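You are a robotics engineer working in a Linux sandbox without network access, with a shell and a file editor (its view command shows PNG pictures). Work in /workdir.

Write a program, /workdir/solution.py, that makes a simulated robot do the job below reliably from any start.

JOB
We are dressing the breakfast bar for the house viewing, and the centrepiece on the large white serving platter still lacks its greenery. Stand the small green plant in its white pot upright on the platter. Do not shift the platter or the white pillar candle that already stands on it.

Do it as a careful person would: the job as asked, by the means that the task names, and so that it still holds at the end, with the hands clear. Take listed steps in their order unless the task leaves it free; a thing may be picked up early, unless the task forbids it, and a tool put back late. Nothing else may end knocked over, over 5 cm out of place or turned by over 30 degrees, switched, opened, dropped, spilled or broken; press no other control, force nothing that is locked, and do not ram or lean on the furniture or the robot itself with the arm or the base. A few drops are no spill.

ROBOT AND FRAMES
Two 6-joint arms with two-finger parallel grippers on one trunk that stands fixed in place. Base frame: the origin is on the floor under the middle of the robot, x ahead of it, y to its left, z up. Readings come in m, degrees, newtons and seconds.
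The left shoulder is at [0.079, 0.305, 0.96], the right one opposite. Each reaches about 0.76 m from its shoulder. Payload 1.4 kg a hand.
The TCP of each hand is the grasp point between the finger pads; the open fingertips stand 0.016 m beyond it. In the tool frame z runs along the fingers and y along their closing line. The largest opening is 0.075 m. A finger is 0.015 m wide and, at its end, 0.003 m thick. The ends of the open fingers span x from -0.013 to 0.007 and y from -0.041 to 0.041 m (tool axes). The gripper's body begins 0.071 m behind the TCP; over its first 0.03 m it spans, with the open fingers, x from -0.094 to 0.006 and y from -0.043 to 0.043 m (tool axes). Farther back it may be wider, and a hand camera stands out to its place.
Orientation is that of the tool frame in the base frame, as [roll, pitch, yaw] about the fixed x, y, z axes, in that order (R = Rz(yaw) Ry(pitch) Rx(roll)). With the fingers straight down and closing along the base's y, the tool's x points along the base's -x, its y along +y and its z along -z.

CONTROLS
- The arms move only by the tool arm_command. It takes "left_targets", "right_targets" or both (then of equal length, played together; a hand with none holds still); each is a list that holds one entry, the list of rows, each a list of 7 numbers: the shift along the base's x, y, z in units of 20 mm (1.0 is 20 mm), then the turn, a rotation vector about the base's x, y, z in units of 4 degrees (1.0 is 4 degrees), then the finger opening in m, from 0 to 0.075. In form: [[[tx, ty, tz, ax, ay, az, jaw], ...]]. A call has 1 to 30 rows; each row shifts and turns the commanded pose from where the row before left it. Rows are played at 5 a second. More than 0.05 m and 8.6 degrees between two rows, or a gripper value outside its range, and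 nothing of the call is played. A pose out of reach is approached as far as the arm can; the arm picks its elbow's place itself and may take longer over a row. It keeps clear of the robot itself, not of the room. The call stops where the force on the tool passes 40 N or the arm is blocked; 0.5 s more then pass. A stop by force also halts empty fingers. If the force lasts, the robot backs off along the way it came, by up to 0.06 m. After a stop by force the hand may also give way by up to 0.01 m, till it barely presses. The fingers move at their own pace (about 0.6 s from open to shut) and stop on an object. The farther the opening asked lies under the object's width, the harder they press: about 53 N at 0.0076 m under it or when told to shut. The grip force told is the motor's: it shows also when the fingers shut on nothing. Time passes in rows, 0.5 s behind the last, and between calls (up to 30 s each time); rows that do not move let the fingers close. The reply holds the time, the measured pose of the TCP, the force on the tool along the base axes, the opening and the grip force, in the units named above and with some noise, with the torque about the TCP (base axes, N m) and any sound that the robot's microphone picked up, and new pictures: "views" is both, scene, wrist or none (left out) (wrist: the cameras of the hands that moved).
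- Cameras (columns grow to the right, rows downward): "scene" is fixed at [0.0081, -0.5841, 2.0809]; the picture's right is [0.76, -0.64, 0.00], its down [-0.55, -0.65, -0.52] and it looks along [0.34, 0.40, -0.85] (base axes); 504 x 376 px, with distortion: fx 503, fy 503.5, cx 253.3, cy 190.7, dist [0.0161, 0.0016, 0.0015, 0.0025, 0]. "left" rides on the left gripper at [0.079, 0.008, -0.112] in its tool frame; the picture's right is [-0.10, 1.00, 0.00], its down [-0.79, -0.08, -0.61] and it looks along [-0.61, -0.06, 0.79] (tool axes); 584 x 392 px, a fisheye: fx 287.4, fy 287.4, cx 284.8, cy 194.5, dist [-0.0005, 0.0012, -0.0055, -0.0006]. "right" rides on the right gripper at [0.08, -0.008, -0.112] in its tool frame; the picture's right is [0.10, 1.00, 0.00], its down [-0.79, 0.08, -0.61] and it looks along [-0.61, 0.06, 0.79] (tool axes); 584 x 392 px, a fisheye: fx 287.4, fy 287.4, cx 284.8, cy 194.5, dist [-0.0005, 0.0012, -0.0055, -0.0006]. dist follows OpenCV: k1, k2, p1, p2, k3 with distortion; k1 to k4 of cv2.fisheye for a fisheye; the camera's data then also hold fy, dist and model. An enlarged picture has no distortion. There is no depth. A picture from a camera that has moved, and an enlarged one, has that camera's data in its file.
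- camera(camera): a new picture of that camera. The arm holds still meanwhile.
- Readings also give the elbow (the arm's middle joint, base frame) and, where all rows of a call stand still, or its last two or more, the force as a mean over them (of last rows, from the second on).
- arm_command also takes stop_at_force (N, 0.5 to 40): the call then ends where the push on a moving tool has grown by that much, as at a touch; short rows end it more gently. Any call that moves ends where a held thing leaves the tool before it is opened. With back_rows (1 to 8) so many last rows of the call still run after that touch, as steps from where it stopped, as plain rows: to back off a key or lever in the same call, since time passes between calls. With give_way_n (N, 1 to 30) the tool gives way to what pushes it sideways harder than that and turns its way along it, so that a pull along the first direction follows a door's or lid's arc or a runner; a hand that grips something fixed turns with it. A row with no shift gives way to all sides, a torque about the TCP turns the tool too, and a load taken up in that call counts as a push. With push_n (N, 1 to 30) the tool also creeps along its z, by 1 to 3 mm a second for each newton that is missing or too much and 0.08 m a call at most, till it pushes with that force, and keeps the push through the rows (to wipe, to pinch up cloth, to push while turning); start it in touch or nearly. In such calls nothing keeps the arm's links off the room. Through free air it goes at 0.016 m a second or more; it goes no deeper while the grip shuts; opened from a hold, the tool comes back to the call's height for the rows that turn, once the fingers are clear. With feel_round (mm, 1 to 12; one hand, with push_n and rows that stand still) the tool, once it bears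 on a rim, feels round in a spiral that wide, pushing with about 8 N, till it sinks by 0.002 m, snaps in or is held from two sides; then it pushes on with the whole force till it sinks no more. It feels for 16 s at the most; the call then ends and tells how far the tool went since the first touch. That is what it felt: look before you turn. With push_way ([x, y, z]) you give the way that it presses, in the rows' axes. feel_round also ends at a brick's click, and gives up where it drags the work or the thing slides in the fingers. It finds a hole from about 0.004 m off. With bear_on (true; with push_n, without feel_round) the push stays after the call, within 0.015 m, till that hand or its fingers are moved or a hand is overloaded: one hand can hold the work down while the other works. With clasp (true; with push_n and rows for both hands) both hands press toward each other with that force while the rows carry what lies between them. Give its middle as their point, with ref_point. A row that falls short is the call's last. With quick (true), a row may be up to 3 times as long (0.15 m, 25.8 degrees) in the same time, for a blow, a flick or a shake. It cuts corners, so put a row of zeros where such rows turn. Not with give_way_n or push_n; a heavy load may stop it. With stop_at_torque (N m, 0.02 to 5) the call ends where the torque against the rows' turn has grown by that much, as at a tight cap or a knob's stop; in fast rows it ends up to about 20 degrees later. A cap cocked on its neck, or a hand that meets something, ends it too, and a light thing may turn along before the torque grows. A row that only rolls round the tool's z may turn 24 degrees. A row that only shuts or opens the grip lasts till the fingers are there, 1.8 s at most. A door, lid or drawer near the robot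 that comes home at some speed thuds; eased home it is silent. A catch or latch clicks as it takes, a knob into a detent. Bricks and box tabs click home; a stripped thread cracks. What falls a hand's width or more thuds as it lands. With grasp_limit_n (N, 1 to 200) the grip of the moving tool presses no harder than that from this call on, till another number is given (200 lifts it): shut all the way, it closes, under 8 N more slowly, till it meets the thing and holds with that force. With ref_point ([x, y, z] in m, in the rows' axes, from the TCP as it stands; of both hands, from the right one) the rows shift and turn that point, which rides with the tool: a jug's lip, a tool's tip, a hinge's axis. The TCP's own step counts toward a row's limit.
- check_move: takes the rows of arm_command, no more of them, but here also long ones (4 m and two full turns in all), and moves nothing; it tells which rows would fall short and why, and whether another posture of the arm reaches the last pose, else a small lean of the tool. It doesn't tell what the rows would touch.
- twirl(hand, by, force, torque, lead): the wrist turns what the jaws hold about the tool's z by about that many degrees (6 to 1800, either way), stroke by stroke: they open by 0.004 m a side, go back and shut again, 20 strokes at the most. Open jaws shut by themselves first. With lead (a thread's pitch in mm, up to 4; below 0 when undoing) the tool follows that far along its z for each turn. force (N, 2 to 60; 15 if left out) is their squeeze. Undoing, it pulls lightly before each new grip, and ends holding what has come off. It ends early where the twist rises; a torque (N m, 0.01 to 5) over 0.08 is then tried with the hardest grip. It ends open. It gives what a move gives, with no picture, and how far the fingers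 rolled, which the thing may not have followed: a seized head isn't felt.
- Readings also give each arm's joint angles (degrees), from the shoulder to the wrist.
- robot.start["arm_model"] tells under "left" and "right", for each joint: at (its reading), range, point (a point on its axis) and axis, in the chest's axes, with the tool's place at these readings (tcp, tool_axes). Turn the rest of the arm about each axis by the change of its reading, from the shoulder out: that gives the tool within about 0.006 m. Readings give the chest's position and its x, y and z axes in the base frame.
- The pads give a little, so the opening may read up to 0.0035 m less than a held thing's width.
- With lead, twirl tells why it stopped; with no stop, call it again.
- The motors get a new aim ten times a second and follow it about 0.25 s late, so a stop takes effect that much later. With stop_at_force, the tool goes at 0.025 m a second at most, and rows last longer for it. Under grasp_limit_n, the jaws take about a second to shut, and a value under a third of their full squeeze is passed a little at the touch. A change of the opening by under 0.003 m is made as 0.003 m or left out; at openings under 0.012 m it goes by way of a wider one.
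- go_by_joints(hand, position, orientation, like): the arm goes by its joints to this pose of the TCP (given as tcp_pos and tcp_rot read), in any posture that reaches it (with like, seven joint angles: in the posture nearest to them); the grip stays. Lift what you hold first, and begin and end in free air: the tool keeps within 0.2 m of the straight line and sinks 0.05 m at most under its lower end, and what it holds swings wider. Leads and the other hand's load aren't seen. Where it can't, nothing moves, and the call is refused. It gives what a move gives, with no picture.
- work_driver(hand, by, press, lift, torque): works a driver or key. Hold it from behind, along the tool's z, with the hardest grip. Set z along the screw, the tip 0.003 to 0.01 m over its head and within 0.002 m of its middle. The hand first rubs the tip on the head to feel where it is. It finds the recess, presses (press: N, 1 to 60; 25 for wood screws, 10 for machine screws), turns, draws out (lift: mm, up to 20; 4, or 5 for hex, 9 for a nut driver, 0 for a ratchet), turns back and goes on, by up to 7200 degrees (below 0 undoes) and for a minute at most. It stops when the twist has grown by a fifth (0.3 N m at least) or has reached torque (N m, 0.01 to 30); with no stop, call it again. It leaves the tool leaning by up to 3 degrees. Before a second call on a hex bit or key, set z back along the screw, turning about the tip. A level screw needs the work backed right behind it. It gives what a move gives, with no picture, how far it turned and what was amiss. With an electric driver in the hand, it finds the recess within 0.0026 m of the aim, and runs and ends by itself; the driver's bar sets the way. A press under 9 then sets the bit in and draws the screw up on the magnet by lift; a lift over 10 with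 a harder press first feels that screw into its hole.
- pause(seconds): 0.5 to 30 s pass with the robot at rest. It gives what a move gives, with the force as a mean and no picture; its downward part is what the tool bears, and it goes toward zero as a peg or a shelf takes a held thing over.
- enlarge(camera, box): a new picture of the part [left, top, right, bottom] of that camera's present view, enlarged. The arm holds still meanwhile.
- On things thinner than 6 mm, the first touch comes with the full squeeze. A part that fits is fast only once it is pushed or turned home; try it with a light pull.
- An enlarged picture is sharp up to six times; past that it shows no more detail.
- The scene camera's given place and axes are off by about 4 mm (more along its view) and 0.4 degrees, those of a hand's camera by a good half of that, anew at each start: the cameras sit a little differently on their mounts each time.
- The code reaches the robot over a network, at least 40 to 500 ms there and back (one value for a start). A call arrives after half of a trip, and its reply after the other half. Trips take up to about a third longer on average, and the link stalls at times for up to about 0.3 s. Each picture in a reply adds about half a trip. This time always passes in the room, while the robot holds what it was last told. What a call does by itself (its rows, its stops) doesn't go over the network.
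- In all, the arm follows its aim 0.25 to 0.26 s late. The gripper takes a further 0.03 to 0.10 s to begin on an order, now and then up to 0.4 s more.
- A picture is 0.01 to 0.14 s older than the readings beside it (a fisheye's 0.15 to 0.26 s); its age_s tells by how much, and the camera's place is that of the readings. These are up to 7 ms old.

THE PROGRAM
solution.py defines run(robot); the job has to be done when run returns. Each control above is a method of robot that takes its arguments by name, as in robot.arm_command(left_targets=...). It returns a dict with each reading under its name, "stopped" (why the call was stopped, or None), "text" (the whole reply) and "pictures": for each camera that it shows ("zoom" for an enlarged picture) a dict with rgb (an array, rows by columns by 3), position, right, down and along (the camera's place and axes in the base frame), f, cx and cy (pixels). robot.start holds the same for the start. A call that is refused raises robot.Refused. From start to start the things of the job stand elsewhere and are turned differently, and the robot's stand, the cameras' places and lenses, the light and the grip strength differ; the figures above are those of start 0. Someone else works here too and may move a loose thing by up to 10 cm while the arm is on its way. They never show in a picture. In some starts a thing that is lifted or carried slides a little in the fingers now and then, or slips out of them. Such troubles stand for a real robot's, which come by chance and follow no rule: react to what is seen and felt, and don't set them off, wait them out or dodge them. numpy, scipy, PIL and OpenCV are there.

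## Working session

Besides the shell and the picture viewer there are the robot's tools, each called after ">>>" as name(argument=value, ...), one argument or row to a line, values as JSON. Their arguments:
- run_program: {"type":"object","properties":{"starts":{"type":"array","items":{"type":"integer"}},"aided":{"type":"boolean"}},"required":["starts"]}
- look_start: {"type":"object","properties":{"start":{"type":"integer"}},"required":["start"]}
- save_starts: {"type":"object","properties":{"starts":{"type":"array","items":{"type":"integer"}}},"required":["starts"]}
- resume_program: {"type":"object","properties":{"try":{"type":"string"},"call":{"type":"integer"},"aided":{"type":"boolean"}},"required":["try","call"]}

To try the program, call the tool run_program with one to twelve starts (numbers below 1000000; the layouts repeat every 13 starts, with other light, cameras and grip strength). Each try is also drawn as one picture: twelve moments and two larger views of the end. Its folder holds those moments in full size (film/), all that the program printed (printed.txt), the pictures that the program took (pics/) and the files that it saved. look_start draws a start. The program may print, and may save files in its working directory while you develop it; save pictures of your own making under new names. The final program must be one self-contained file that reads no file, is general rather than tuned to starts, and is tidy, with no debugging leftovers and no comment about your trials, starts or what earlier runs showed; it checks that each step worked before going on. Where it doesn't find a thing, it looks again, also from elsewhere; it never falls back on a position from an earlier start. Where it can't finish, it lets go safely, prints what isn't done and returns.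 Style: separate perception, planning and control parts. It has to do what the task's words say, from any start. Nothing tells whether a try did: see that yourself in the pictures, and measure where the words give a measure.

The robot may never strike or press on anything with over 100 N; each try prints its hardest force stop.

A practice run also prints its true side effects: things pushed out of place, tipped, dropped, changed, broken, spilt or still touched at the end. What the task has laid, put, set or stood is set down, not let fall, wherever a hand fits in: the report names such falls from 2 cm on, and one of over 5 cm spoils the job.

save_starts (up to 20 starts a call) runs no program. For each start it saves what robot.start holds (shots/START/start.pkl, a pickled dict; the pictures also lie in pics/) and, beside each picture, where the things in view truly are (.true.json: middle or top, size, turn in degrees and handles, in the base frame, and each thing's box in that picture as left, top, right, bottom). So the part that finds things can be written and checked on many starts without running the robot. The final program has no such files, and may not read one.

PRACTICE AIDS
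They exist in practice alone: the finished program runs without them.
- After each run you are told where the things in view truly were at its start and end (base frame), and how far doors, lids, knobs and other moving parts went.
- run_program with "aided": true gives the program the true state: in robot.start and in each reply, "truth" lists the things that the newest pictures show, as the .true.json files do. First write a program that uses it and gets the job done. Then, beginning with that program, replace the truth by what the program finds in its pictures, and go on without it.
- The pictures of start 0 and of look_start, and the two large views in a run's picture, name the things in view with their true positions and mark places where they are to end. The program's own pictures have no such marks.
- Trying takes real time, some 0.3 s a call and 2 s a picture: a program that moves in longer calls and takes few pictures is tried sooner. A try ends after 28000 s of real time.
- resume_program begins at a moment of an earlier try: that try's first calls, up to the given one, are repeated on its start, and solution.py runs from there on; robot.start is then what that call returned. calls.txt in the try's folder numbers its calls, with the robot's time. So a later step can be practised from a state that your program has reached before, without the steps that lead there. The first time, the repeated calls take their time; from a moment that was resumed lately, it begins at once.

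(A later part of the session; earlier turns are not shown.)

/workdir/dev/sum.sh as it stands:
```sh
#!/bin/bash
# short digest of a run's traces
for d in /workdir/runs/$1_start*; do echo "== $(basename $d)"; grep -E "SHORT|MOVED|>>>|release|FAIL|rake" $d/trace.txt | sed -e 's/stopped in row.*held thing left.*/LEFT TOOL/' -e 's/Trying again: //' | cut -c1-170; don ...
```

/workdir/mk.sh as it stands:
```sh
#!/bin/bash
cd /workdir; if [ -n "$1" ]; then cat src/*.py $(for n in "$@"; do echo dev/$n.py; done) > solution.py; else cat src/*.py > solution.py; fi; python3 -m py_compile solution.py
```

```bash
cd /workdir; ./mk.sh trace; wc -l solution.py; sed -n 225,375p src/c_plan.py
```

```text
1781 solution.py
                             for plant in stopovers])
        releasing = release_table(self.grips)
        self.to_go = np.concatenate([goal_costs, np.full(len(stopovers), np.inf)])
        for _ in range(4):
            posed = (holding + self.to_go[:, None]).min(2)
            self.once_held = (posed[:, :, None] + releasing).min(-1) + self.CARRY_COST
            taking = holding[:, :, len(goals):] + gripping + self.once_held[:, :, None]
            self.to_go[len(goals):] = taking.min((0, 1, 3))

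    def _platter_places(self):
        """Places on the platter's flat well, the cheaper the farther from the candle."""
        spots = at_height(self.surface.platter.top, WELL_Z) + (WELL_RADIUS - 0.027) * level(np.arange(0, 360, 7.5))
        spots = spots[self._room_for_leaves(spots) > 0.004]
        return [Plant(spot, UP) for spot in spots], np.maximum(0.02 - self._room_for_leaves(spots), 0) / 0.005

    def _room_for_leaves(self, crowns):
        """The gap between the candle and the leaves of a crown at each of these points."""
        return flat_distance(crowns, self.surface.candle.top) - CANDLE_RADIUS - CROWN_RADIUS

    def _counter_places(self):
        """Stopovers between the arms, no nearer to the counter's edge than the platter reaches."""
        platter, places = self.surface.platter, []
        side = 1 if platter.top[1] < 0.1 else -1
        cells = np.array(list(product(range(4), range(6))))
        middles = platter.top + np.column_stack([-0.135 + 0.035 * cells[:, 0], side * (0.17 + 0.04 * cells[:, 1]),
                                                 np.zeros(len(cells))])
        room = np.min([flat_distance(middles, thing.top) - thing.radius
                       for thing in (platter, *self.surface.trinkets)], 0)
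        free = room >= min(0.075, np.sort(room)[-6])
        for cell, middle in zip(cells[free], middles[free]):
            places.append(Plant(at_height(middle, COUNTER_Z), UP))
            if (cell % 2).all():
                places += [Plant.resting(middle, [(self.LYING_TILTS[0], heading)], self.surface.floor)
                           for heading in range(0, 360, 30)]
        return places

    def _ways_to_leave(self, place):
        """A place as planned and, if the plant is to lie there, also with the pot held higher; and the added costs."""
        if place.tilt < 30:
            return [(place, 0.0)]
        return [(Plant.resting(place.middle, [(tilt, heading_of(place.axis))], self.surface.floor), 3.0 * index)
                for index, tilt in enumerate(self.LYING_TILTS)]

    def _hold_table(self, arm):
        rows = []
        for plant in self.places:
            costs, joints = self._hold_costs(arm, holds_on(plant, self.grips), plant)
            rows.append([np.where(self._on_side(joints, side), costs, np.inf).min(1) for side in self.SIDES])
        return np.swapaxes(rows, 0, 1)

    @staticmethod
    def _on_side(joints, side):
        return side * joints[..., 5] > -np.radians(40)

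    def _hold_costs(self, arm, holds, plant):
        """Cost of each hold, from its reach and its clearance and those of the way to it; also its joints."""
        costs, joints = np.full(holds.p.shape[:-1], np.inf), np.zeros((*holds.p.shape[:-1], 6))
        usable = holds.R[..., 2, 2] < -0.3
        joints[usable], slack = arm.reach(holds[usable])
        usable[usable], slack = slack > 1.5, slack[slack > 1.5]
        holds = holds[usable]
        back = way_out(holds, plant.axis)
        points, clearance, candle = holds.points(HAND_POINTS), self.surface.clearance, [self.surface.candle]
        gap = clearance(points, 0.003, candle)
        cost = np.maximum(9 - slack, 0) / 4 + np.maximum(0.005 - gap, 0) / 0.002
        cost += np.where(gap < 0, np.inf, 0) + 3.0 * (clearance(points, 0.003, self.surface.trinkets) < 0)
        for distance, rise in ((0.02, 0.008), (0.05, 0.02), (NEAR_LOOK, 0.02)):
            shift = distance * back + rise * UP
            cost += np.where(clearance(points + shift[:, None], 0.003, candle) < 0.002, np.inf, 0)
        look = holds.shifted(NEAR_LOOK * back)
        cost += np.maximum(3 - arm.reach(look)[1], 0) / 2 + (holds.R[:, 2, 1] / 0.35) ** 2
        sight_line = plant.at(0.02) + np.linspace(0.3, 0.7, 5)[:, None] * (look.points(HAND_CAMERA) - plant.at(0.02))
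        cost += 10.0 * (clearance(sight_line - 0.02 * UP, 0.0, candle) < -0.01)
        wrist = arm.kinematics.wrist(look)
        for other in self.arms:
            if other is not arm:
                cost += np.maximum(0.14 - flat_distance(wrist, other.kinematics.root), 0) / 0.01
                cost += np.maximum(0.19 - flat_distance(wrist, other.home.p), 0) / 0.02
        costs[usable] = cost + np.maximum(0.13 - wrist[:, 0], 0) / 0.01
        return costs, joints

    @staticmethod
    def _change_costs(arm, joints, planned):
        """Cost of the way from where the arm is, and of departing from a move that is under way."""
        costs = 0.5 * np.linalg.norm(joints - arm.joints, axis=-1)
        if planned is None:
            return costs
        change = np.linalg.norm(joints - arm.reach(planned.hold)[0], axis=-1) if planned.arm is arm else np.inf
        return costs + np.minimum(3 * change, 3.0)

    def pick(self, plant, failed=(), planned=None):
        """The best way to take the plant up, or None; holds like those that failed are avoided."""
        grips, extra = rolled_grips(self.grips)
        base = np.arange(len(extra)) % len(self.grips.p)
        holds = holds_on(plant, grips)
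        extra = (extra + grip_costs(self.grips, plant)[base])[:, None]
        for move in failed:
            if flat_distance(move.plant.foot, plant.foot) < 0.03:
                extra = extra + 2.0 * (dot(holds.R[..., 2], move.hold.R[:, 2]) > np.cos(np.radians(12)))
        moves = []
        for arm, once_held in zip(self.arms, self.once_held):
            costs, joints = self._hold_costs(arm, holds, plant)
            costs += np.min([np.where(self._on_side(joints, side), rest[base, None], np.inf)
                             for side, rest in zip(self.SIDES, once_held)], 0)
            moves.append(best_move(arm, holds, plant, costs + extra + self._change_costs(arm, joints, planned)))
        return cheapest(moves)

    def put(self, arm, grip, firm, planned=None):
        """The best way to put down the plant that is held with this grip, or None.

        Unless the grip is firm, the counter is preferred to the platter, so that the plant is taken anew.
        """
        grips, extra = tipped_grips(grip)
        sides = [side for side in self.SIDES if self._on_side(arm.joints, side)]
        to_go = np.minimum(self.to_go, 100.0) + (0.0 if firm else self.LYING_COST) * self.is_goal
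        crown, best = grip.inverse().points(CROWN_HEIGHT * UP[None]), None
        for index in np.argsort(to_go):
            if best and to_go[index] > best.cost:
                break
            for plant, added in self._ways_to_leave(self.places[index]):
                holds = holds_on(plant, grips)
                costs, joints = self._hold_costs(arm, holds, plant)
                costs += np.where(np.any([self._on_side(joints, side) for side in sides], 0), 0, np.inf)
                costs += np.maximum(0.016 - self._room_for_leaves(holds.points(crown)[..., 0, :]), 0) / 0.002
                costs += extra[:, None] + self._change_costs(arm, joints, planned) + to_go[index] + added
                best = cheapest([best, best_move(arm, holds, plant, costs)])
        return best

    def rake(self, plant):
        """The best way to draw the plant nearer, or None."""
        rakes, crown = [], plant.at(CROWN_HEIGHT)
        for arm in self.arms:
            heading = heading_of(crown - arm.kinematics.root)
            for pitch in range(10, 60, 5):
                hook = hook_on(plant, radial_hand(heading, pitch))
                for swerve in range(-45, 46, 15):
                    pull = -self.RAKE_STROKE * level(heading + swerve)
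                    if arm.reach(hook)[1] > 1.5 and self._is_free_to_rake(plant, hook, pull):
                        rakes.append(Rake(arm, hook, pull, abs(swerve) - pitch))
        return cheapest(rakes)

    def _is_free_to_rake(self, plant, hook, pull):
        """Does the hand pass over everything, and the plant keep its distance from things and the counter's edge?"""
        surface, shifts = self.surface, np.linspace(0, 1, 8)[:, None, None] * pull
        candle = Round(surface.candle.top, CANDLE_RADIUS + 0.018)
        if surface.clearance(hook.points(HAND_POINTS) + shifts, 0.01, (candle, *surface.trinkets)).min() < 0.006:
            return False
        way = np.array([plant.at(0.02), plant.at(CROWN_HEIGHT)]) + shifts * (1.8 if plant.tilt < 30 else 1.0)
        on_platter = flat_distance(way[0], surface.platter.top).min() < PLATTER_RADIUS - 0.02
        for thing in surface.things if on_platter else (surface.platter, *surface.trinkets):
            room = flat_distance(way, thing.top) - thing.radius
```

>>> run_program(
  starts=[260,261,262,263,264,265,266,267,268,269,270,271],
  aided=true,
)

```text
start 260: the program ran to its end; ended at 417 s after 176 calls; force stops 0; side effects: none; picture: runs/067_start260/film.png
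truly, at the start (base frame, m): small pot plant middle [0.641, 0.074, 0.955], turned 164.0 degrees; serving platter middle [0.57, -0.17, 0.912], turned -90.0 degrees; pillar candle middle [0.57, -0.218, 0.964], turned -90.0 degrees; coaster middle [0.66, 0.31, 0.903], turned -90.0 degrees; tealight middle [0.66, 0.19, 0.908], turned -90.0 degrees; teaspoon middle [0.715, 0.46, 0.907], turned -82.0 degrees; bar cupboard right door middle [0.388, 0.194, 0.492], turned to 0.0 degrees (shut 0.0, open 92.0)
truly, at the end (base frame, m): small pot plant middle [0.545, -0.123, 0.96], turned 151.0 degrees; serving platter middle [0.57, -0.17, 0.912], turned -90.0 degrees; pillar candle middle [0.57, -0.218, 0.964], turned -90.0 degrees
truly, parts that move: bar cupboard right door turns from 0 (shut) to 92 (open) degrees: 0 at the start, 0 to 0 on the way, 0 at the end
Trying again: the plant is not where it was seen.
Trying again: the plant is not where it was seen.
Trying again: the plant is not where it was seen.
Trying again: the plant is not where it was seen.
Done: the plant stands on the platter.

start 261: the program ran to its end; ended at 108 s after 54 calls; force stops 0; side effects: none; picture: runs/067_start261/film.png
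truly, at the start (base frame, m): small pot plant middle [0.669, 0.183, 0.955], turned -171.0 degrees; serving platter middle [0.57, -0.07, 0.912], turned -90.0 degrees; pillar candle middle [0.57, -0.118, 0.964], turned -90.0 degrees; coaster middle [0.66, 0.41, 0.903], turned -90.0 degrees; tealight middle [0.66, 0.29, 0.908], turned -90.0 degrees; bar cupboard right door middle [0.388, 0.294, 0.492], turned to 0.0 degrees (shut 0.0, open 92.0)
truly, at the end (base frame, m): small pot plant middle [0.557, -0.031, 0.96], turned 159.0 degrees; serving platter middle [0.57, -0.07, 0.912], turned -90.0 degrees; pillar candle middle [0.57, -0.118, 0.964], turned -90.0 degrees
truly, parts that move: bar cupboard right door turns from 0 (shut) to 92 (open) degrees: 0 at the start, 0 to 0 on the way, 0 at the end
Done: the plant stands on the platter.

start 262: the program ran to its end; ended at 101 s after 49 calls; force stops 0; side effects: none; picture: runs/067_start262/film.png
truly, at the start (base frame, m): small pot plant middle [0.42, 0.138, 0.955], turned -64.0 degrees; serving platter middle [0.52, -0.12, 0.912], turned -90.0 degrees; pillar candle middle [0.52, -0.168, 0.964], turned -90.0 degrees; tealight middle [0.61, 0.24, 0.908], turned -90.0 degrees; coaster middle [0.61, 0.36, 0.903], turned -90.0 degrees; teaspoon middle [0.665, 0.51, 0.907], turned -82.0 degrees
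truly, at the end (base frame, m): small pot plant middle [0.517, -0.079, 0.96], turned -60.0 degrees; serving platter middle [0.52, -0.12, 0.912], turned -90.0 degrees; pillar candle middle [0.52, -0.168, 0.964], turned -90.0 degrees; coaster middle [0.61, 0.36, 0.903], turned -90.0 degrees; tealight middle [0.61, 0.24, 0.908], turned -90.0 degrees; teaspoon middle [0.665, 0.51, 0.907], turned -82.0 degrees
Done: the plant stands on the platter.

start 263: the program ran to its end; ended at 82 s after 49 calls; force stops 0; side effects: none; picture: runs/067_start263/film.png
truly, at the start (base frame, m): small pot plant middle [0.443, 0.053, 0.955], turned -173.0 degrees; serving platter middle [0.57, -0.22, 0.912], turned -90.0 degrees; pillar candle middle [0.57, -0.268, 0.964], turned -90.0 degrees; coaster middle [0.66, 0.26, 0.903], turned -90.0 degrees; teaspoon middle [0.715, 0.41, 0.907], turned -82.0 degrees; tealight middle [0.66, 0.14, 0.908], turned -90.0 degrees
truly, at the end (base frame, m): small pot plant middle [0.546, -0.166, 0.96], turned 142.0 degrees; serving platter middle [0.57, -0.22, 0.912], turned -90.0 degrees; pillar candle middle [0.57, -0.268, 0.964], turned -90.0 degrees
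Done: the plant stands on the platter.

start 264: the program ran to its end; ended at 149 s after 71 calls; force stops 0; side effects: none; picture: runs/067_start264/film.png
truly, at the start (base frame, m): small pot plant middle [0.488, 0.301, 0.955], turned -138.0 degrees; serving platter middle [0.57, -0.07, 0.912], turned -90.0 degrees; pillar candle middle [0.57, -0.118, 0.964], turned -90.0 degrees; coaster middle [0.66, 0.41, 0.903], turned -90.0 degrees; bar cupboard left door middle [0.388, 0.744, 0.492], turned to 0.0 degrees (shut 0.0, open 92.0)
truly, at the end (base frame, m): small pot plant middle [0.538, -0.009, 0.964], turned 134.0 degrees; serving platter middle [0.57, -0.07, 0.912], turned -90.0 degrees; pillar candle middle [0.57, -0.118, 0.964], turned -90.0 degrees
truly, parts that move: bar cupboard left door turns from 0 (shut) to 92 (open) degrees: 0 at the start, 0 to 0 on the way, 0 at the end
Trying again: the plant is not where it was seen.
Done: the plant stands on the platter.

start 265: the program ran to its end; ended at 131 s after 61 calls; force stops 0; side effects: none; picture: runs/067_start265/film.png
truly, at the start (base frame, m): small pot plant middle [0.479, 0.115, 0.955], turned 0.0 degrees; serving platter middle [0.57, -0.17, 0.912], turned -90.0 degrees; pillar candle middle [0.57, -0.218, 0.964], turned -90.0 degrees; coaster middle [0.66, 0.31, 0.903], turned -90.0 degrees; tealight middle [0.66, 0.19, 0.908], turned -90.0 degrees; teaspoon middle [0.715, 0.46, 0.907], turned -82.0 degrees; bar cupboard right door middle [0.388, 0.194, 0.492], turned to 0.0 degrees (shut 0.0, open 92.0)
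truly, at the end (base frame, m): small pot plant middle [0.558, -0.127, 0.96], turned -25.0 degrees; serving platter middle [0.57, -0.17, 0.912], turned -90.0 degrees; pillar candle middle [0.57, -0.218, 0.964], turned -90.0 degrees
truly, parts that move: bar cupboard right door turns from 0 (shut) to 92 (open) degrees: 0 at the start, 0 to 0 on the way, 0 at the end
Trying again: the plant is not where it was seen.
Done: the plant stands on the platter.

start 266: the program ran to its end; ended at 90 s after 51 calls; force stops 0; side effects: none; picture: runs/067_start266/film.png
truly, at the start (base frame, m): small pot plant middle [0.548, 0.048, 0.955], turned 170.0 degrees; serving platter middle [0.52, -0.22, 0.912], turned -90.0 degrees; pillar candle middle [0.52, -0.268, 0.964], turned -90.0 degrees; coaster middle [0.61, 0.26, 0.903], turned -90.0 degrees; tealight middle [0.61, 0.14, 0.908], turned -90.0 degrees; teaspoon middle [0.665, 0.41, 0.907], turned -82.0 degrees
truly, at the end (base frame, m): small pot plant middle [0.495, -0.159, 0.96], turned 125.0 degrees; serving platter middle [0.52, -0.22, 0.912], turned -90.0 degrees; pillar candle middle [0.52, -0.268, 0.964], turned -90.0 degrees; coaster middle [0.61, 0.26, 0.903], turned -90.0 degrees; tealight middle [0.61, 0.14, 0.908], turned -90.0 degrees
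Done: the plant stands on the platter.

start 267: the program ran to its end; ended at 2523 s after 1035 calls; force stops 0; side effects: pot plant tipped; picture: runs/067_start267/film.png
truly, at the start (base frame, m): small pot plant middle [0.547, 0.161, 0.955], turned 84.0 degrees; serving platter middle [0.57, -0.17, 0.912], turned -90.0 degrees; pillar candle middle [0.57, -0.218, 0.964], turned -90.0 degrees; tealight middle [0.66, 0.19, 0.908], turned -90.0 degrees; coaster middle [0.66, 0.31, 0.903], turned -90.0 degrees; bar cupboard right door middle [0.388, 0.194, 0.492], turned to 0.0 degrees (shut 0.0, open 92.0)
truly, at the end (base frame, m): small pot plant middle [0.604, -0.158, 0.941], turned 69.0 degrees; serving platter middle [0.57, -0.17, 0.912], turned -90.0 degrees; pillar candle middle [0.57, -0.218, 0.964], turned -90.0 degrees; coaster middle [0.66, 0.31, 0.903], turned -90.0 degrees; tealight middle [0.66, 0.19, 0.908], turned -90.0 degrees
truly, parts that move: bar cupboard right door turns from 0 (shut) to 92 (open) degrees: 0 at the start, 0 to 0 on the way, 0 at the end
Trying again: the plant is not where it was seen.
Trying again: the plant is not seen standing on the platter.
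Trying again: the plant seems to be out of reach.
Trying again: the plant seems to be out of reach.
Trying again: the plant seems to be out of reach.
Trying again: the plant is not where it was seen.
Trying again: the plant is not where it was seen.
Trying again: the plant seems to be out of reach.
Trying again: the plant seems to be out of reach.
Trying again: the plant is not where it was seen.
Trying again: the plant seems to be out of reach.
Trying again: the plant seems to be out of reach.
Trying again: the plant seems to be out of reach.
Trying again: the plant is not where it was seen.
Trying again: the plant seems to be out of reach.
Trying again: the plant seems to be out of reach.
Trying again: the plant is not where it was seen.
Trying again: the plant seems to be out of reach.
Trying again: the plant has not stayed where it stood.
Trying again: the plant seems to be out of reach.
Trying again: the plant is not where it was seen.
Trying again: the plant is not where it was seen.
Trying again: the plant seems to be out of reach.
Trying again: the plant seems to be out of reach.
Trying again: the plant is not where it was seen.
Trying again: the plant seems to be out of reach.
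Trying again: the plant seems to be out of reach.
Trying again: the plant is not where it was seen.
Trying again: the plant seems to be out of reach.
Trying again: the plant seems to be out of reach.
Trying again: the plant seems to be out of reach.
Trying again: the plant is not where it was seen.
Trying again: the plant seems to be out of reach.
Not done: the plant does not stand on the platter, because the plant could not be brought there.

start 268: the program ran to its end; ended at 82 s after 44 calls; force stops 0; side effects: none; picture: runs/067_start268/film.png
truly, at the start (base frame, m): small pot plant middle [0.481, 0.025, 0.955], turned -147.0 degrees; serving platter middle [0.57, -0.22, 0.912], turned -90.0 degrees; pillar candle middle [0.57, -0.268, 0.964], turned -90.0 degrees; coaster middle [0.66, 0.26, 0.903], turned -90.0 degrees; teaspoon middle [0.715, 0.41, 0.907], turned -82.0 degrees; tealight middle [0.66, 0.14, 0.908], turned -90.0 degrees
truly, at the end (base frame, m): small pot plant middle [0.545, -0.175, 0.96], turned -176.0 degrees; serving platter middle [0.57, -0.22, 0.912], turned -90.0 degrees; pillar candle middle [0.57, -0.268, 0.964], turned -90.0 degrees
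Done: the plant stands on the platter.

start 269: the program ran to its end; ended at 85 s after 50 calls; force stops 0; side effects: none; picture: runs/067_start269/film.png
truly, at the start (base frame, m): small pot plant middle [0.472, 0.019, 0.955], turned -92.0 degrees; serving platter middle [0.57, -0.27, 0.912], turned -90.0 degrees; pillar candle middle [0.57, -0.318, 0.964], turned -90.0 degrees; coaster middle [0.66, 0.21, 0.903], turned -90.0 degrees; teaspoon middle [0.715, 0.36, 0.907], turned -82.0 degrees; bar cupboard left door middle [0.388, 0.544, 0.492], turned to 0.0 degrees (shut 0.0, open 92.0)
truly, at the end (base frame, m): small pot plant middle [0.534, -0.228, 0.96], turned -131.0 degrees; serving platter middle [0.57, -0.27, 0.912], turned -90.0 degrees; pillar candle middle [0.57, -0.318, 0.964], turned -90.0 degrees
truly, parts that move: bar cupboard left door turns from 0 (shut) to 92 (open) degrees: 0 at the start, 0 to 0 on the way, 0 at the end
Done: the plant stands on the platter.

start 270: the program ran to its end; ended at 94 s after 55 calls; force stops 0; side effects: none; picture: runs/067_start270/film.png
truly, at the start (base frame, m): small pot plant middle [0.433, 0.135, 0.955], turned 95.0 degrees; serving platter middle [0.57, -0.12, 0.912], turned -90.0 degrees; pillar candle middle [0.57, -0.168, 0.964], turned -90.0 degrees; coaster middle [0.66, 0.36, 0.903], turned -90.0 degrees; tealight middle [0.66, 0.24, 0.908], turned -90.0 degrees; bar cupboard right door middle [0.388, 0.244, 0.492], turned to 0.0 degrees (shut 0.0, open 92.0); teaspoon middle [0.715, 0.51, 0.907], turned -82.0 degrees
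truly, at the end (base frame, m): small pot plant middle [0.545, -0.069, 0.96], turned 78.0 degrees; serving platter middle [0.57, -0.12, 0.912], turned -90.0 degrees; pillar candle middle [0.57, -0.168, 0.964], turned -90.0 degrees
truly, parts that move: bar cupboard right door turns from 0 (shut) to 92 (open) degrees: 0 at the start, 0 to 0 on the way, 0 at the end
Done: the plant stands on the platter.

start 271: the program ran to its end; ended at 315 s after 161 calls; force stops 0; side effects: none; picture: runs/067_start271/film.png
truly, at the start (base frame, m): small pot plant middle [0.515, 0.202, 0.955], turned -106.0 degrees; serving platter middle [0.57, -0.17, 0.912], turned -90.0 degrees; pillar candle middle [0.57, -0.218, 0.964], turned -90.0 degrees; coaster middle [0.66, 0.31, 0.903], turned -90.0 degrees; tealight middle [0.66, 0.19, 0.908], turned -90.0 degrees; teaspoon middle [0.715, 0.46, 0.907], turned -82.0 degrees; bar cupboard right door middle [0.388, 0.194, 0.492], turned to 0.0 degrees (shut 0.0, open 92.0)
truly, at the end (base frame, m): small pot plant middle [0.533, -0.122, 0.96], turned 172.0 degrees; serving platter middle [0.57, -0.17, 0.912], turned -90.0 degrees; pillar candle middle [0.57, -0.218, 0.964], turned -90.0 degrees
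truly, parts that move: bar cupboard right door turns from 0 (shut) to 92 (open) degrees: 0 at the start, 0 to 0 on the way, 0 at the end
Trying again: the right hand did not get where it was sent.
Trying again: stopped in row 6 (right hand): the held thing left the tool; the commanded pose is now the measured one.
Done: the plant stands on the platter.
```

```bash
cd /workdir; dev/sum.sh 067 | grep -v "^$" | awk '/start267/{c=0} {c++; if(c<22 || /==/) print}' | head -120; echo; head -70 runs/067_start267/trace.txt | cut -c1-220
```

```text
== 067_start260
 34  61s release  | true 508 44 z3 yaw 158 tilt 12 lag 1.9 F [ 2. -4.  2.]
 49 104s >>> the plant is not where it was seen.
 60 138s >>> the plant is not where it was seen.
 78 185s release  | true 513 50 z0 yaw 170 tilt 1 lag 8.2 F [1. 1. 1.]
 93 227s >>> the plant is not where it was seen.
104 261s >>> the plant is not where it was seen.
125 311s release  | true 508 44 z0 yaw 170 tilt 2 lag 1.4 F [0. 0. 1.]
161 385s release  | true 560 -126 z10 yaw 158 tilt 5 lag -0.0 F [2. 2. 1.]
176 416s >>> Done: the plant stands on the platter.
== 067_start261
 37  61s release  | true 565 -26 z7 yaw 171 tilt 6 lag -11.7 F [14. -3.  2.]
 54 107s >>> Done: the plant stands on the platter.
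== 067_start262
 32  54s release  | true 511 -75 z6 yaw -68 tilt 4 lag -11.4 F [ 8. -3.  1.]
 49 100s >>> Done: the plant stands on the platter.
== 067_start263
 34  56s release  | true 562 -174 z7 yaw 156 tilt 7 lag -0.9 F [0. 0. 0.]
 49  82s >>> Done: the plant stands on the platter.
== 067_start264
 11  25s >>> the plant is not where it was seen.
== 067_start265
== 067_start266
== 067_start267
 11  22s >>> the plant is not where it was seen.
 38  71s release  | true 491 46 z0 yaw 68 tilt 1 lag 2.4 F [-1.  0.  0.]
 70 129s release  | true 557 -128 z22 yaw 55 tilt 3 lag -1.2 F [-1.  0.  1.]
 79 147s >>> the plant is not seen standing on the platter.
 83 156s rake None(591 -171) tilt 76/-28
 83 156s >>> the plant seems to be out of reach.
 85 156s rake None(591 -171) tilt 76/-29
 85 156s >>> the plant seems to be out of reach.
114 228s rake None(591 -171) tilt 76/-29
114 228s >>> the plant seems to be out of reach.
151 320s >>> the plant is not where it was seen.
186 407s >>> the plant is not where it was seen.
218 487s rake None(591 -164) tilt 75/-4
218 487s >>> the plant seems to be out of reach.
249 568s rake None(703 -211) tilt 76/-177
249 568s >>> the plant seems to be out of reach.
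285 655s >>> the plant is not where it was seen.
317 737s rake None(688 -185) tilt 84/-178
317 737s >>> the plant seems to be out of reach.
349 816s rake None(596 -161) tilt 74/-6
== 067_start268
== 067_start269
== 067_start270
== 067_start271

  3   6s sight_platter 0.92 0.92 [ 558.5 -176.9]
  4   6s sight_platter 0.93 0.89 [ 557.  -176.6]
  4   6s sight_candle 0.68 [  0. -48.]
  6   6s sight_plant 0.50 0.91 n32 (535 146) tilt 0/33 | true 546 153 z0 yaw 84 tilt 0
  7   6s find_trinkets [(648, 188), (304, 352)]
  7   6s pick l lean 43 h 40 s 4 hd -84 roll 0 slack 19 cost 12.3 (535 146) tilt 0/33
  7   6s pick l lean 43 h 40 s 4 hd -84 roll 0 slack 19 cost 12.3 (535 146) tilt 0/33
 11  22s sight_plant 0.32 0.46 n1 (536 146) tilt 0/50 | true 546 153 z0 yaw 84 tilt 0
 11  22s >>> Trying again: the plant is not where it was seen.
 15  31s sight_plant 0.34 0.83 n32 (532 150) tilt 0/32 | true 546 153 z0 yaw 84 tilt 0
 18  41s sight_platter 0.60 0.91 [ 557.  -176.6]
 18  41s learn [ 0.8 -0.7 -0.4 -0.9 -0.5 -1.1] [-0.9 -5.2]
 20  41s sight_plant 0.47 0.91 n32 (548 142) tilt 0/-138 | true 546 153 z0 yaw 84 tilt 0
 20  41s pick l lean 43 h 40 s 4 hd 48 roll 0 slack 19 cost 12.4 (548 142) tilt 0/-138
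 20  41s pick l lean 43 h 40 s 4 hd 48 roll 0 slack 19 cost 12.4 (548 142) tilt 0/-138
 24  52s sight_plant 0.64 0.73 n1 (550 141) tilt 0/-37 | true 546 153 z0 yaw 84 tilt 0
 24  52s learn [ 0.8 -0.6 -0.3 -1.3 -0.5 -0.8] [-4.4 -4.6]
 24  52s pick l lean 43 h 40 s 4 hd 48 roll -0 slack 18 cost 11.6 (550 141) tilt 0/-37
 26  57s sight_crown [-3.8 -2.2  0. ] w0.83 h0.70 | true 546 153 z0 yaw 84 tilt 0
 27  58s settle miss [-0.2  0.4  0.4] 0.2 F [ 4. -5.  0.]
 28  61s set_jaw gap 52.5
 29  61s sight_crown [-0.2 -0.2 -0. ] w0.80 h0.85 | true 546 153 z0 yaw 84 tilt 0
 29  61s __init__ firm True
 29  61s put [lean 41 h 40 s 5] room -1 estz -0 l lean 44 h 42 s 3 hd 32 roll 0 slack 15 cost 7.0 (492 33) tilt 0/0
 31  63s sight_crown [-2.6 -2.6  0.2] w0.81 h0.86 | true 544 153 z16 yaw 84 tilt 2
 31  63s update gap 52.5 dz 0.0 tilt 3
 31  63s put [lean 41 h 40 s 5] room 16 estz 17 l lean 44 h 42 s 3 hd 32 roll 0 slack 15 cost 7.0 (492 33) tilt 0/0
 33  66s sight_crown [-2.7 -2.   0.2] w0.81 h0.86 | true 514 84 z17 yaw 74 tilt 2
 33  66s update gap 52.5 dz 0.0 tilt 4
 33  66s put [lean 41 h 40 s 5] room 16 estz 18 l lean 44 h 42 s 3 hd 32 roll 0 slack 15 cost 6.9 (492 33) tilt 0/0
 35  68s sight_crown [-3.2 -2.4  0.2] w0.80 h0.86 | true 491 45 z21 yaw 68 tilt 2
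 35  68s update gap 52.5 dz 0.0 tilt 4
 35  68s put [lean 41 h 40 s 5] room 21 estz 23 l lean 44 h 42 s 3 hd 32 roll 0 slack 15 cost 6.8 (492 33) tilt 0/0
 38  71s sight_crown [-3.4 -2.8  0.2] w0.80 h0.86 | true 491 46 z0 yaw 68 tilt 1
 38  71s update gap 52.5 dz 0.0 tilt 3
 38  71s release  | true 491 46 z0 yaw 68 tilt 1 lag 2.4 F [-1.  0.  0.]
 39  73s set_jaw gap 59.3
 41  77s set_jaw gap 74.9
 46  90s sight_plant 0.52 0.96 n32 (480 37) tilt 0/-134 | true 490 45 z0 yaw 69 tilt 0
 46  90s pick r lean 43 h 40 s 4 hd -24 roll -0 slack 12 cost 7.9 (480 37) tilt 0/-134
 46  90s pick r lean 43 h 40 s 4 hd -24 roll -0 slack 12 cost 7.9 (480 37) tilt 0/-134
 50 105s sight_plant 0.59 0.86 n1 (481 36) tilt 0/-117 | true 490 45 z0 yaw 69 tilt 0
 50 105s learn [ 0.5  0.3  0.2  0.4 -2.  -0.2] [-3.9  1.3]
 50 105s pick r lean 43 h 40 s 4 hd -24 roll -0 slack 12 cost 6.9 (481 36) tilt 0/-117
 52 110s sight_crown [-1.6 12.9  0. ] w0.85 h0.69 | true 490 45 z0 yaw 69 tilt 0
 54 113s settle miss [ 0.1  0.7 -0. ] 0.2 F [-0. -0. -2.]
 55 115s set_jaw gap 54.1
 56 115s sight_crown [11.6  1.5  0.1] w0.85 h0.64 | true 498 35 z3 yaw 71 tilt 11
 56 115s __init__ firm True
 56 115s put [lean 29 h 46 s 8] room -4 estz -2 r lean 38 h 49 s 1 hd -20 roll 0 slack 11 cost 9.3 (457 73) tilt 0/0
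 58 117s sight_crown [-1.9  7.6  1.5] w0.90 h0.70 | true 498 33 z23 yaw 71 tilt 12
 58 117s update gap 54.1 dz 0.0 tilt 12
 58 117s put [lean 31 h 46 s 8] room 16 estz 18 r lean 34 h 58 s 6 hd -47 roll 4 slack 15 cost 8.1 (531 -132) tilt 0/0
 60 120s sight_platter 0.39 0.76 [ 557.  -176.6]
 60 120s learn [ 0.3  0.1  0.1 -0.1 -0.7 -1.8] [-12.9  -2.8]
 61 120s sight_crown [-0.8  8.2  1.1] w0.90 h0.70 | true 524 -49 z48 yaw 61 tilt 10
 61 120s update gap 54.1 dz 6.0 tilt 7
 61 120s put [lean 31 h 52 s 8] room 16 estz 42 r lean 34 h 64 s 5 hd -43 roll 4 slack 9 cost 5.7 (537 -129) tilt 0/0
 63 123s sight_platter 0.54 0.74 [ 557.  -176.6]
 63 123s learn [ 0.3  0.   0.1 -0.2 -0.6 -1.9] [-14.1  -2.8]
 64 123s sight_crown [-0.6  8.   0.6] w0.91 h0.70 | true 545 -96 z41 yaw 58 tilt 7
 64 123s update gap 54.1 dz 6.5 tilt 5
 64 123s put [lean 31 h 52 s 8] room 16 estz 35 r lean 34 h 64 s 5 hd -43 roll 4 slack 9 cost 4.8 (537 -129) tilt 0/0
 66 126s sight_platter 0.32 0.67 [ 557.  -176.6]
 66 126s learn [ 0.3  0.   0.1 -0.2 -0.6 -1.9] [-14.1  -2.8]
 67 126s sight_crown [-0.6  8.   0.4] w0.91 h0.70 | true 555 -127 z46 yaw 55 tilt 5
 67 126s update gap 54.1 dz 6.5 tilt 3
 67 126s put [lean 31 h 52 s 8] room 20 estz 39 r lean 34 h 64 s 5 hd -43 roll 4 slack 9 cost 4.8 (537 -129) tilt 0/0
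 70 129s sight_crown [0.  8.  0.1] w0.91 h0.70 | true 557 -128 z22 yaw 55 tilt 3
 70 129s update gap 54.1 dz 6.5 tilt 5
```

View /workdir/runs/067_start267/film.png

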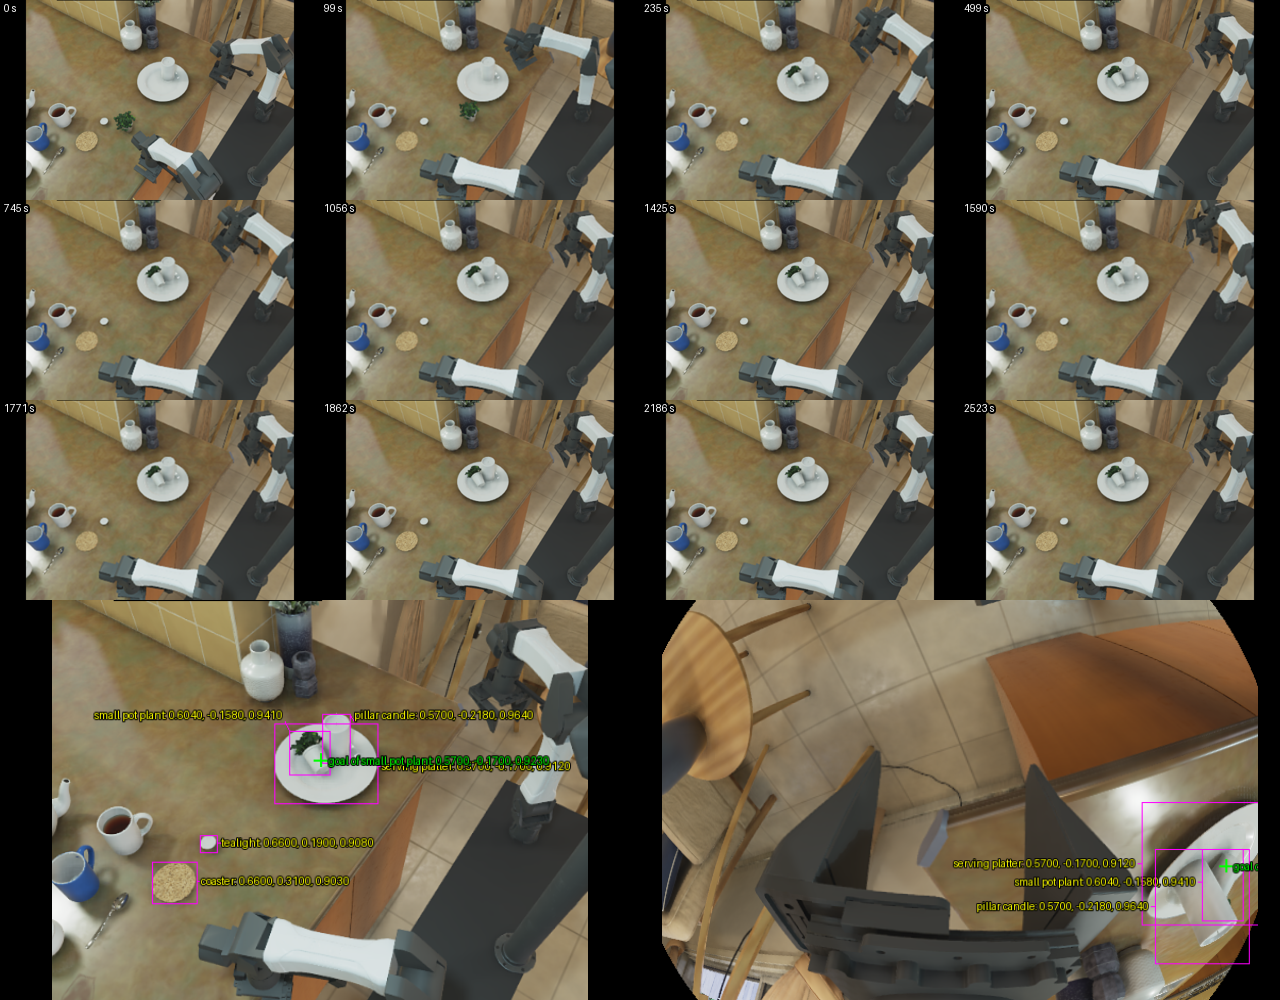

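```bash
cd /workdir; sed -n 66,100p runs/067_start267/trace.txt | cut -c1-220; cat src/e_job.py
```

```text
 67 126s sight_crown [-0.6  8.   0.4] w0.91 h0.70 | true 555 -127 z46 yaw 55 tilt 5
 67 126s update gap 54.1 dz 6.5 tilt 3
 67 126s put [lean 31 h 52 s 8] room 20 estz 39 r lean 34 h 64 s 5 hd -43 roll 4 slack 9 cost 4.8 (537 -129) tilt 0/0
 70 129s sight_crown [0.  8.  0.1] w0.91 h0.70 | true 557 -128 z22 yaw 55 tilt 3
 70 129s update gap 54.1 dz 6.5 tilt 5
 70 129s release  | true 557 -128 z22 yaw 55 tilt 3 lag -1.2 F [-1.  0.  1.]
 71 131s set_jaw gap 61.1
 73 135s set_jaw gap 74.9
 77 147s sight_platter 0.68 0.87 [ 556.9 -176.6]
 77 147s learn [-0.   0.1 -0.3 -2.3 -0.6 -3.9] [-17.  -6.]
 79 147s sight_crown None | true 604 -158 z-14 yaw 69 tilt 79
 79 147s >>> Trying again: the plant is not seen standing on the platter.
 83 156s sight_plant 0.55 0.98 n32 (591 -171) tilt 76/-28 | true 604 -158 z-14 yaw 69 tilt 79
 83 156s pick none
 83 156s rake None(591 -171) tilt 76/-28
 83 156s pick none
 83 156s >>> Trying again: the plant seems to be out of reach.
 85 156s sight_plant 0.40 0.95 n32 (591 -171) tilt 76/-29 | true 604 -158 z-14 yaw 69 tilt 79
 85 156s pick none
 85 156s rake None(591 -171) tilt 76/-29
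 85 156s pick none
 85 156s >>> Trying again: the plant seems to be out of reach.
 87 156s sight_plant 0.25 0.96 n32 (591 -171) tilt 76/-29 | true 604 -158 z-14 yaw 69 tilt 79
 90 170s sight_platter 0.43 0.73 [ 557.  -176.6]
 90 170s learn [-0.1  0.1 -0.2 -1.8 -0.6 -3.9] [-17.9  -6.8]
 96 190s sight_platter 0.87 0.90 [ 557.  -176.6]
 96 190s learn [ 0.8 -0.6 -0.3 -1.3 -0.5 -0.8] [-4.4 -4.6]
 98 190s sight_plant 0.20 0.69 n32 (693 -219) tilt 84/-146 | true 604 -158 z-14 yaw 69 tilt 79
100 197s sight_platter 0.91 0.80 [ 557.  -176.6]
100 197s learn [ 1.  -0.7 -0.5 -1.2 -0.2 -0.4] [-4.6 -6.9]
102 197s sight_plant 0.22 0.79 n32 (624 -194) tilt 164/-72 | true 604 -158 z-14 yaw 69 tilt 79
104 205s sight_platter 0.70 0.76 [ 557.  -176.6]
104 205s learn [ 1.  -0.6 -0.4 -0.9 -0.  -0.2] [-5.3 -6.4]
110 222s sight_platter 0.80 0.92 [ 557.  -176.6]
110 222s learn [-0.1 -0.  -0.5 -1.8 -0.6 -3.9] [-16.8  -6.3]


# ================================================================== the job

class CannotFinish(Exception):
    """There is no way left to do the job."""


class Job:
    """Finds the things, then carries the plant, stage by stage, until it is seen standing on the platter."""

    MOST_ATTEMPTS = 36
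    MOST_LEGS = 30

    def __init__(self, robot):
        self.arms = [Arm(robot, hand) for hand in HANDS]
        self.cameras = Cameras(robot, self.arms)
        self.surface = self.planner = None
        self.last_place = None      # where the plant was last known to be
        self.misreadings = []       # sightings that a closer look did not bear out
        self.failed_picks = []
        self.engaged = None         # the move of a hand that has its fingers at the plant
        self.load = None
        self.served = None          # the plant as it has just been set down on the platter

    def do(self):
        for _ in range(self.MOST_ATTEMPTS):
            try:
                plant = self.locate()
                if self.surface.is_served(plant):
                    self.confirm(plant)
                    return
                if not self.draw_nearer(plant):
                    self.take_up(plant)
                    self.put_down()
            except Setback as setback:
                print(f"Trying again: {setback}.")
                self.withdraw()
                for arm in self.arms:
                    arm.doubt_anew()
        raise CannotFinish("the plant could not be brought there")

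    def locate(self):
        """The plant, seen where it has just been stood on the platter, or else searched for."""
        served, self.served = self.served, None
        if served and (seen := self.inspect(served)):
            return seen
        plant = self.find_plant() if self.planner else self.survey()
        if self.surface.is_served(plant, most_tilt=20):
            return self.inspect(plant) or plant
        return plant

    def survey(self):
        """Clear the view, find everything on the counter and plan for it; returns the plant."""
        for arm in self.arms:
            arm.follow([arm.raised, arm.home])
        self.surface = Surface(*self.find_platter())
        plant = self.find_plant()
        self.surface.trinkets = find_trinkets(self.cameras.picture("scene"), plant)
        self.planner = Planner(self.arms, self.surface)
        return plant

    def inspect(self, plant):
        """The plant on the platter, seen from the side that shows best if it leans; None if its pot is unclear."""
        outward = at_height(plant.foot - self.surface.platter.top, 0.0)
        arm = min(self.arms, key=lambda arm: abs(unit(plant.foot - arm.kinematics.root) @ outward))
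        self.travel(arm, lookout(arm, plant.foot, standoff=0.2))
        self.cameras.recheck_platter(arm, self.surface.platter)
        if not self.cameras.shows_standing(arm.hand, plant):
            self.misreadings.append(plant)
            raise Setback("the plant is not seen standing on the platter")
        return self.cameras.recheck_plant(arm, plant, self.surface, 0.008)

    def confirm(self, plant):
        """Clear the hands away, and see with the fixed camera that the plant still stands there."""
        self.park()
        if not self.cameras.shows_standing("scene", plant):
            raise Setback("the plant has not stayed where it stood")

    # ---- searching

    def viewpoints(self):
        """The cameras to search with, one after another; the arms move in between to give new views."""
        self.park()
        yield "scene"
        looks = [(arm, place) for arm in self.arms for place in patrol(arm)]
        if (hint := self.last_place) is not None:
            nearest_first = sorted(self.arms, key=lambda arm: flat_distance(arm.kinematics.root, hint))
            looks = [(arm, hint) for arm in nearest_first] + looks
        for arm, place in looks:
            self.travel(arm, lookout(arm, place))
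            if self.surface:
                self.cameras.recheck_platter(arm, self.surface.platter)
            yield arm.hand

    def find_platter(self):
        for camera in self.viewpoints():
            if found := self.cameras.search_platter(camera):
                return found
        raise CannotFinish("the platter with the candle was not found")

    def unlikeliness(self, plant):
        """What speaks against a sighting, as a deduction from its score."""
        far = 0.0 if self.last_place is None else max(flat_distance(plant.middle, self.last_place) - 0.13, 0.0)
        alike = [flat_distance(plant.middle, wrong.middle) < 0.015 and plant.axis @ wrong.axis > 0.95
                 for wrong in self.misreadings]
        pot = np.linspace(plant.at(0.01), plant.at(0.07), 3)
        in_candle = flat_distance(pot, self.surface.candle.top).min() < CANDLE_RADIUS + 0.006
        upside_down = plant.tilt > 140
        return far + 0.15 * sum(alike) + 0.3 * in_candle + 0.1 * upside_down

    def find_plant(self):
        best = None
        for camera in self.viewpoints():
            sighting = self.cameras.search_plant(camera, self.surface, self.unlikeliness)
            if sighting and (sighting.sure or best is None or sighting.score > best.score):
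                best = sighting
                if self.last_place is None or flat_distance(best.thing.middle, self.last_place) < 0.13:
                    self.last_place = best.thing.middle
                if best.sure:
                    break
        if best is None:
            raise CannotFinish("the plant was not found")
        return best.thing

    def check_platter(self, arm):
        """Line the hand up with the platter's rim; if that is not where it was, look for the platter again."""
        if flat_distance(arm.pose.p, self.surface.platter.top) > 0.17:
            return
        if not self.cameras.recheck_platter(arm, self.surface.platter):
            found = self.cameras.search_platter("scene")
            if found and flat_distance(found[0].top, self.surface.platter.top) > 0.02:
                self.surface.platter, self.surface.candle = found
                self.planner = Planner(self.arms, self.surface)

    # ---- moving the empty hands

    def travel(self, arm, goal, opening=JAW_OPEN):
        """Take one empty hand to a pose over the counter; the other one makes room first."""
        self.park(but=arm)
        arm.jaw = opening
        arm.follow(travel_route(arm, goal))

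    def park(self, but=None):
        for arm in self.arms:
            if arm is not but and arm.is_out:
                arm.return_home()

    def withdraw(self):
        """Let go and clear the counter, as far as that can be done."""
        for step in (self.let_go, self.park):
            with suppress(Setback):
                step()

    def let_go(self):
        """Lower what is still carried, and back the fingers away from the plant.

        They open wide only when they are out from under the leaves, which they would otherwise push over.
        """
        if not self.engaged:
            return
        arm, axis, load = self.engaged.arm, self.engaged.plant.axis, self.load
        self.engaged = self.load = None
        if load:
            self.last_place = arm.pose.p
        if load and arm.holds_pot:
            axis = held_plant(arm.pose, load.grip).axis
            headroom = self.planner.headroom(arm.pose, load.grip, self.surface.things)
            if headroom > 0.004:
                with suppress(Setback):
                    arm.follow([arm.pose.shifted(-headroom * UP)], step=0.005)
            arm.set_jaw(arm.gap + 0.007)
        elif arm.jaw < JAW_OPEN:
            arm.set_jaw(JAW_OPEN)
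        way = self.planner.way_in(Move(arm, arm.pose, Plant(arm.pose.p, axis), 0.0))[::-1]
        arm.follow(way[:4], step=0.003)
        arm.set_jaw(JAW_OPEN)
        arm.follow(way[4:], step=0.01)

    # ---- taking the plant up

    def draw_nearer(self, plant):
        """Rake in a plant that offers no firm hold where it is, or that picks keep failing at; tells if it did."""
        move = self.planner.pick(plant, self.failed_picks)
        if move and move.is_firm and len(self.failed_picks) < 3:
            return False
        rake = self.planner.rake(plant)
        if rake is None:
            return False
        arm, self.failed_picks, self.misreadings = rake.arm, [], []
        self.travel(arm, arm.nearest(rake.hook.shifted(0.035 * UP)), opening=0.035)
        self.last_place = plant.middle + rake.pull
        arm.follow([rake.hook, rake.hook.shifted(rake.pull)], step=0.007)
        self.park()
        return True

    def line_up(self, plant):
        """Bring a hand before the plant, and refine the hold until it has been checked from close by."""
        move, looked, earlier_failures = None, None, list(self.failed_picks)
        for _ in range(6):
            move = self.planner.pick(plant, earlier_failures, move)
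            if move is None:
                self.misreadings.append(plant)
                raise Setback("the plant seems to be out of reach")
            self.failed_picks = [*earlier_failures, move]     # until it has succeeded
            arm = move.arm
            distance, angle = arm.pose.gap_to(move.near_look)
            if looked is arm and distance < 0.02 and angle < 12:
                return move
            if looked is arm and distance < 0.09 and angle < 25:
                arm.follow([move.near_look], step=0.015)
            else:
                self.travel(arm, move.far_look)
            if flat_distance(plant.middle, self.surface.platter.top) < PLATTER_RADIUS + 0.03:
                self.cameras.recheck_platter(arm, self.surface.platter)
            seen = self.cameras.recheck_plant(arm, plant, self.surface, 0.003 if looked is arm else 0.006)
            if seen is None:
                self.misreadings += [] if looked else [plant]
                raise Setback("the plant is not where it was seen")
            plant, looked, self.last_place = seen, arm, seen.middle
        raise Setback("no steady hold was found")

    def take_up(self, plant):
        """Reach in under the leaves and pinch the pot."""
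        move = self.line_up(plant)
        arm, way = move.arm, self.planner.way_in(move)
        self.engaged = move
        arm.follow(way[:-4], step=0.012)
        view = self.cameras.picture(arm.hand)
        crown = sight_crown(view, move.plant)
        in_place = crown is not None and np.linalg.norm(crown.offset) < 0.025
        if not in_place and exposes_crown(view, move.plant, self.surface.candle):
            raise Setback("the plant has moved")
        arm.follow(way[-4:], step=0.007)
        arm.settle(move.hold)
        arm.set_jaw(0.0, grasp_limit_n=GRIP_FORCE)
        if not arm.holds_pot:
            raise Setback("the fingers missed the pot")
        self.load = Load(move, crown, self.cameras.picture(arm.hand))
        self.failed_picks, self.misreadings = [], []

    # ---- putting it down

    def check_load(self):
        """Make sure that the pot is still held, and see how; returns the grip."""
        arm = self.load.arm
        if not arm.holds_pot:
            raise Setback("the pot has slipped out")
        self.load.update(self.cameras.picture(arm.hand))
        return self.load.grip

    def put_down(self):
        """Carry the plant in short legs to the best place for the way it is held, and set it down there."""
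        arm, grip, move = self.load.arm, self.load.grip, None
        for _ in range(self.MOST_LEGS):
            move = self.planner.put(arm, grip, self.load.is_firm, move)
            if move is None:
                raise Setback("the plant cannot be set down as it is held")
            way = self.planner.carry_route(arm, grip, move.hold)
            arrived = flat_distance(arm.pose.p, move.hold.p) < 0.015 and arm.pose.gap_to(move.hold)[1] < 10
            if arrived:
                over = np.array([max(arm.pose.p[2] - move.hold.p[2] - 0.01, 0.008), 0.008])
                arm.follow([move.hold.shifted(height * UP) for height in over], step=0.008)
                arm.follow([move.hold.shifted(-0.004 * UP)], step=0.004)
            elif self.planner.headroom(arm.pose, grip, ()) < CARRY_HEADROOM / 2:
                arm.follow(way[:1], step=0.008)
            else:
                arm.follow(way[:min(8, len(way) - 3)] if len(way) > 6 else way, step=0.015)
                self.check_platter(arm)
            before, grip = grip, self.check_load()
            if arrived and before.gap_to(grip)[1] < 12:
                self.let_go()
                self.served = move.plant if self.surface.is_served(move.plant) else None
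                return
        raise Setback("the carry did not come to an end")


def run(robot):
    job = Job(robot)
    try:
        job.do()
        print("Done: the plant stands on the platter.")
    except (CannotFinish, Setback) as reason:
        print(f"Not done: the plant does not stand on the platter, because {reason}.")
    finally:
        job.withdraw()
```

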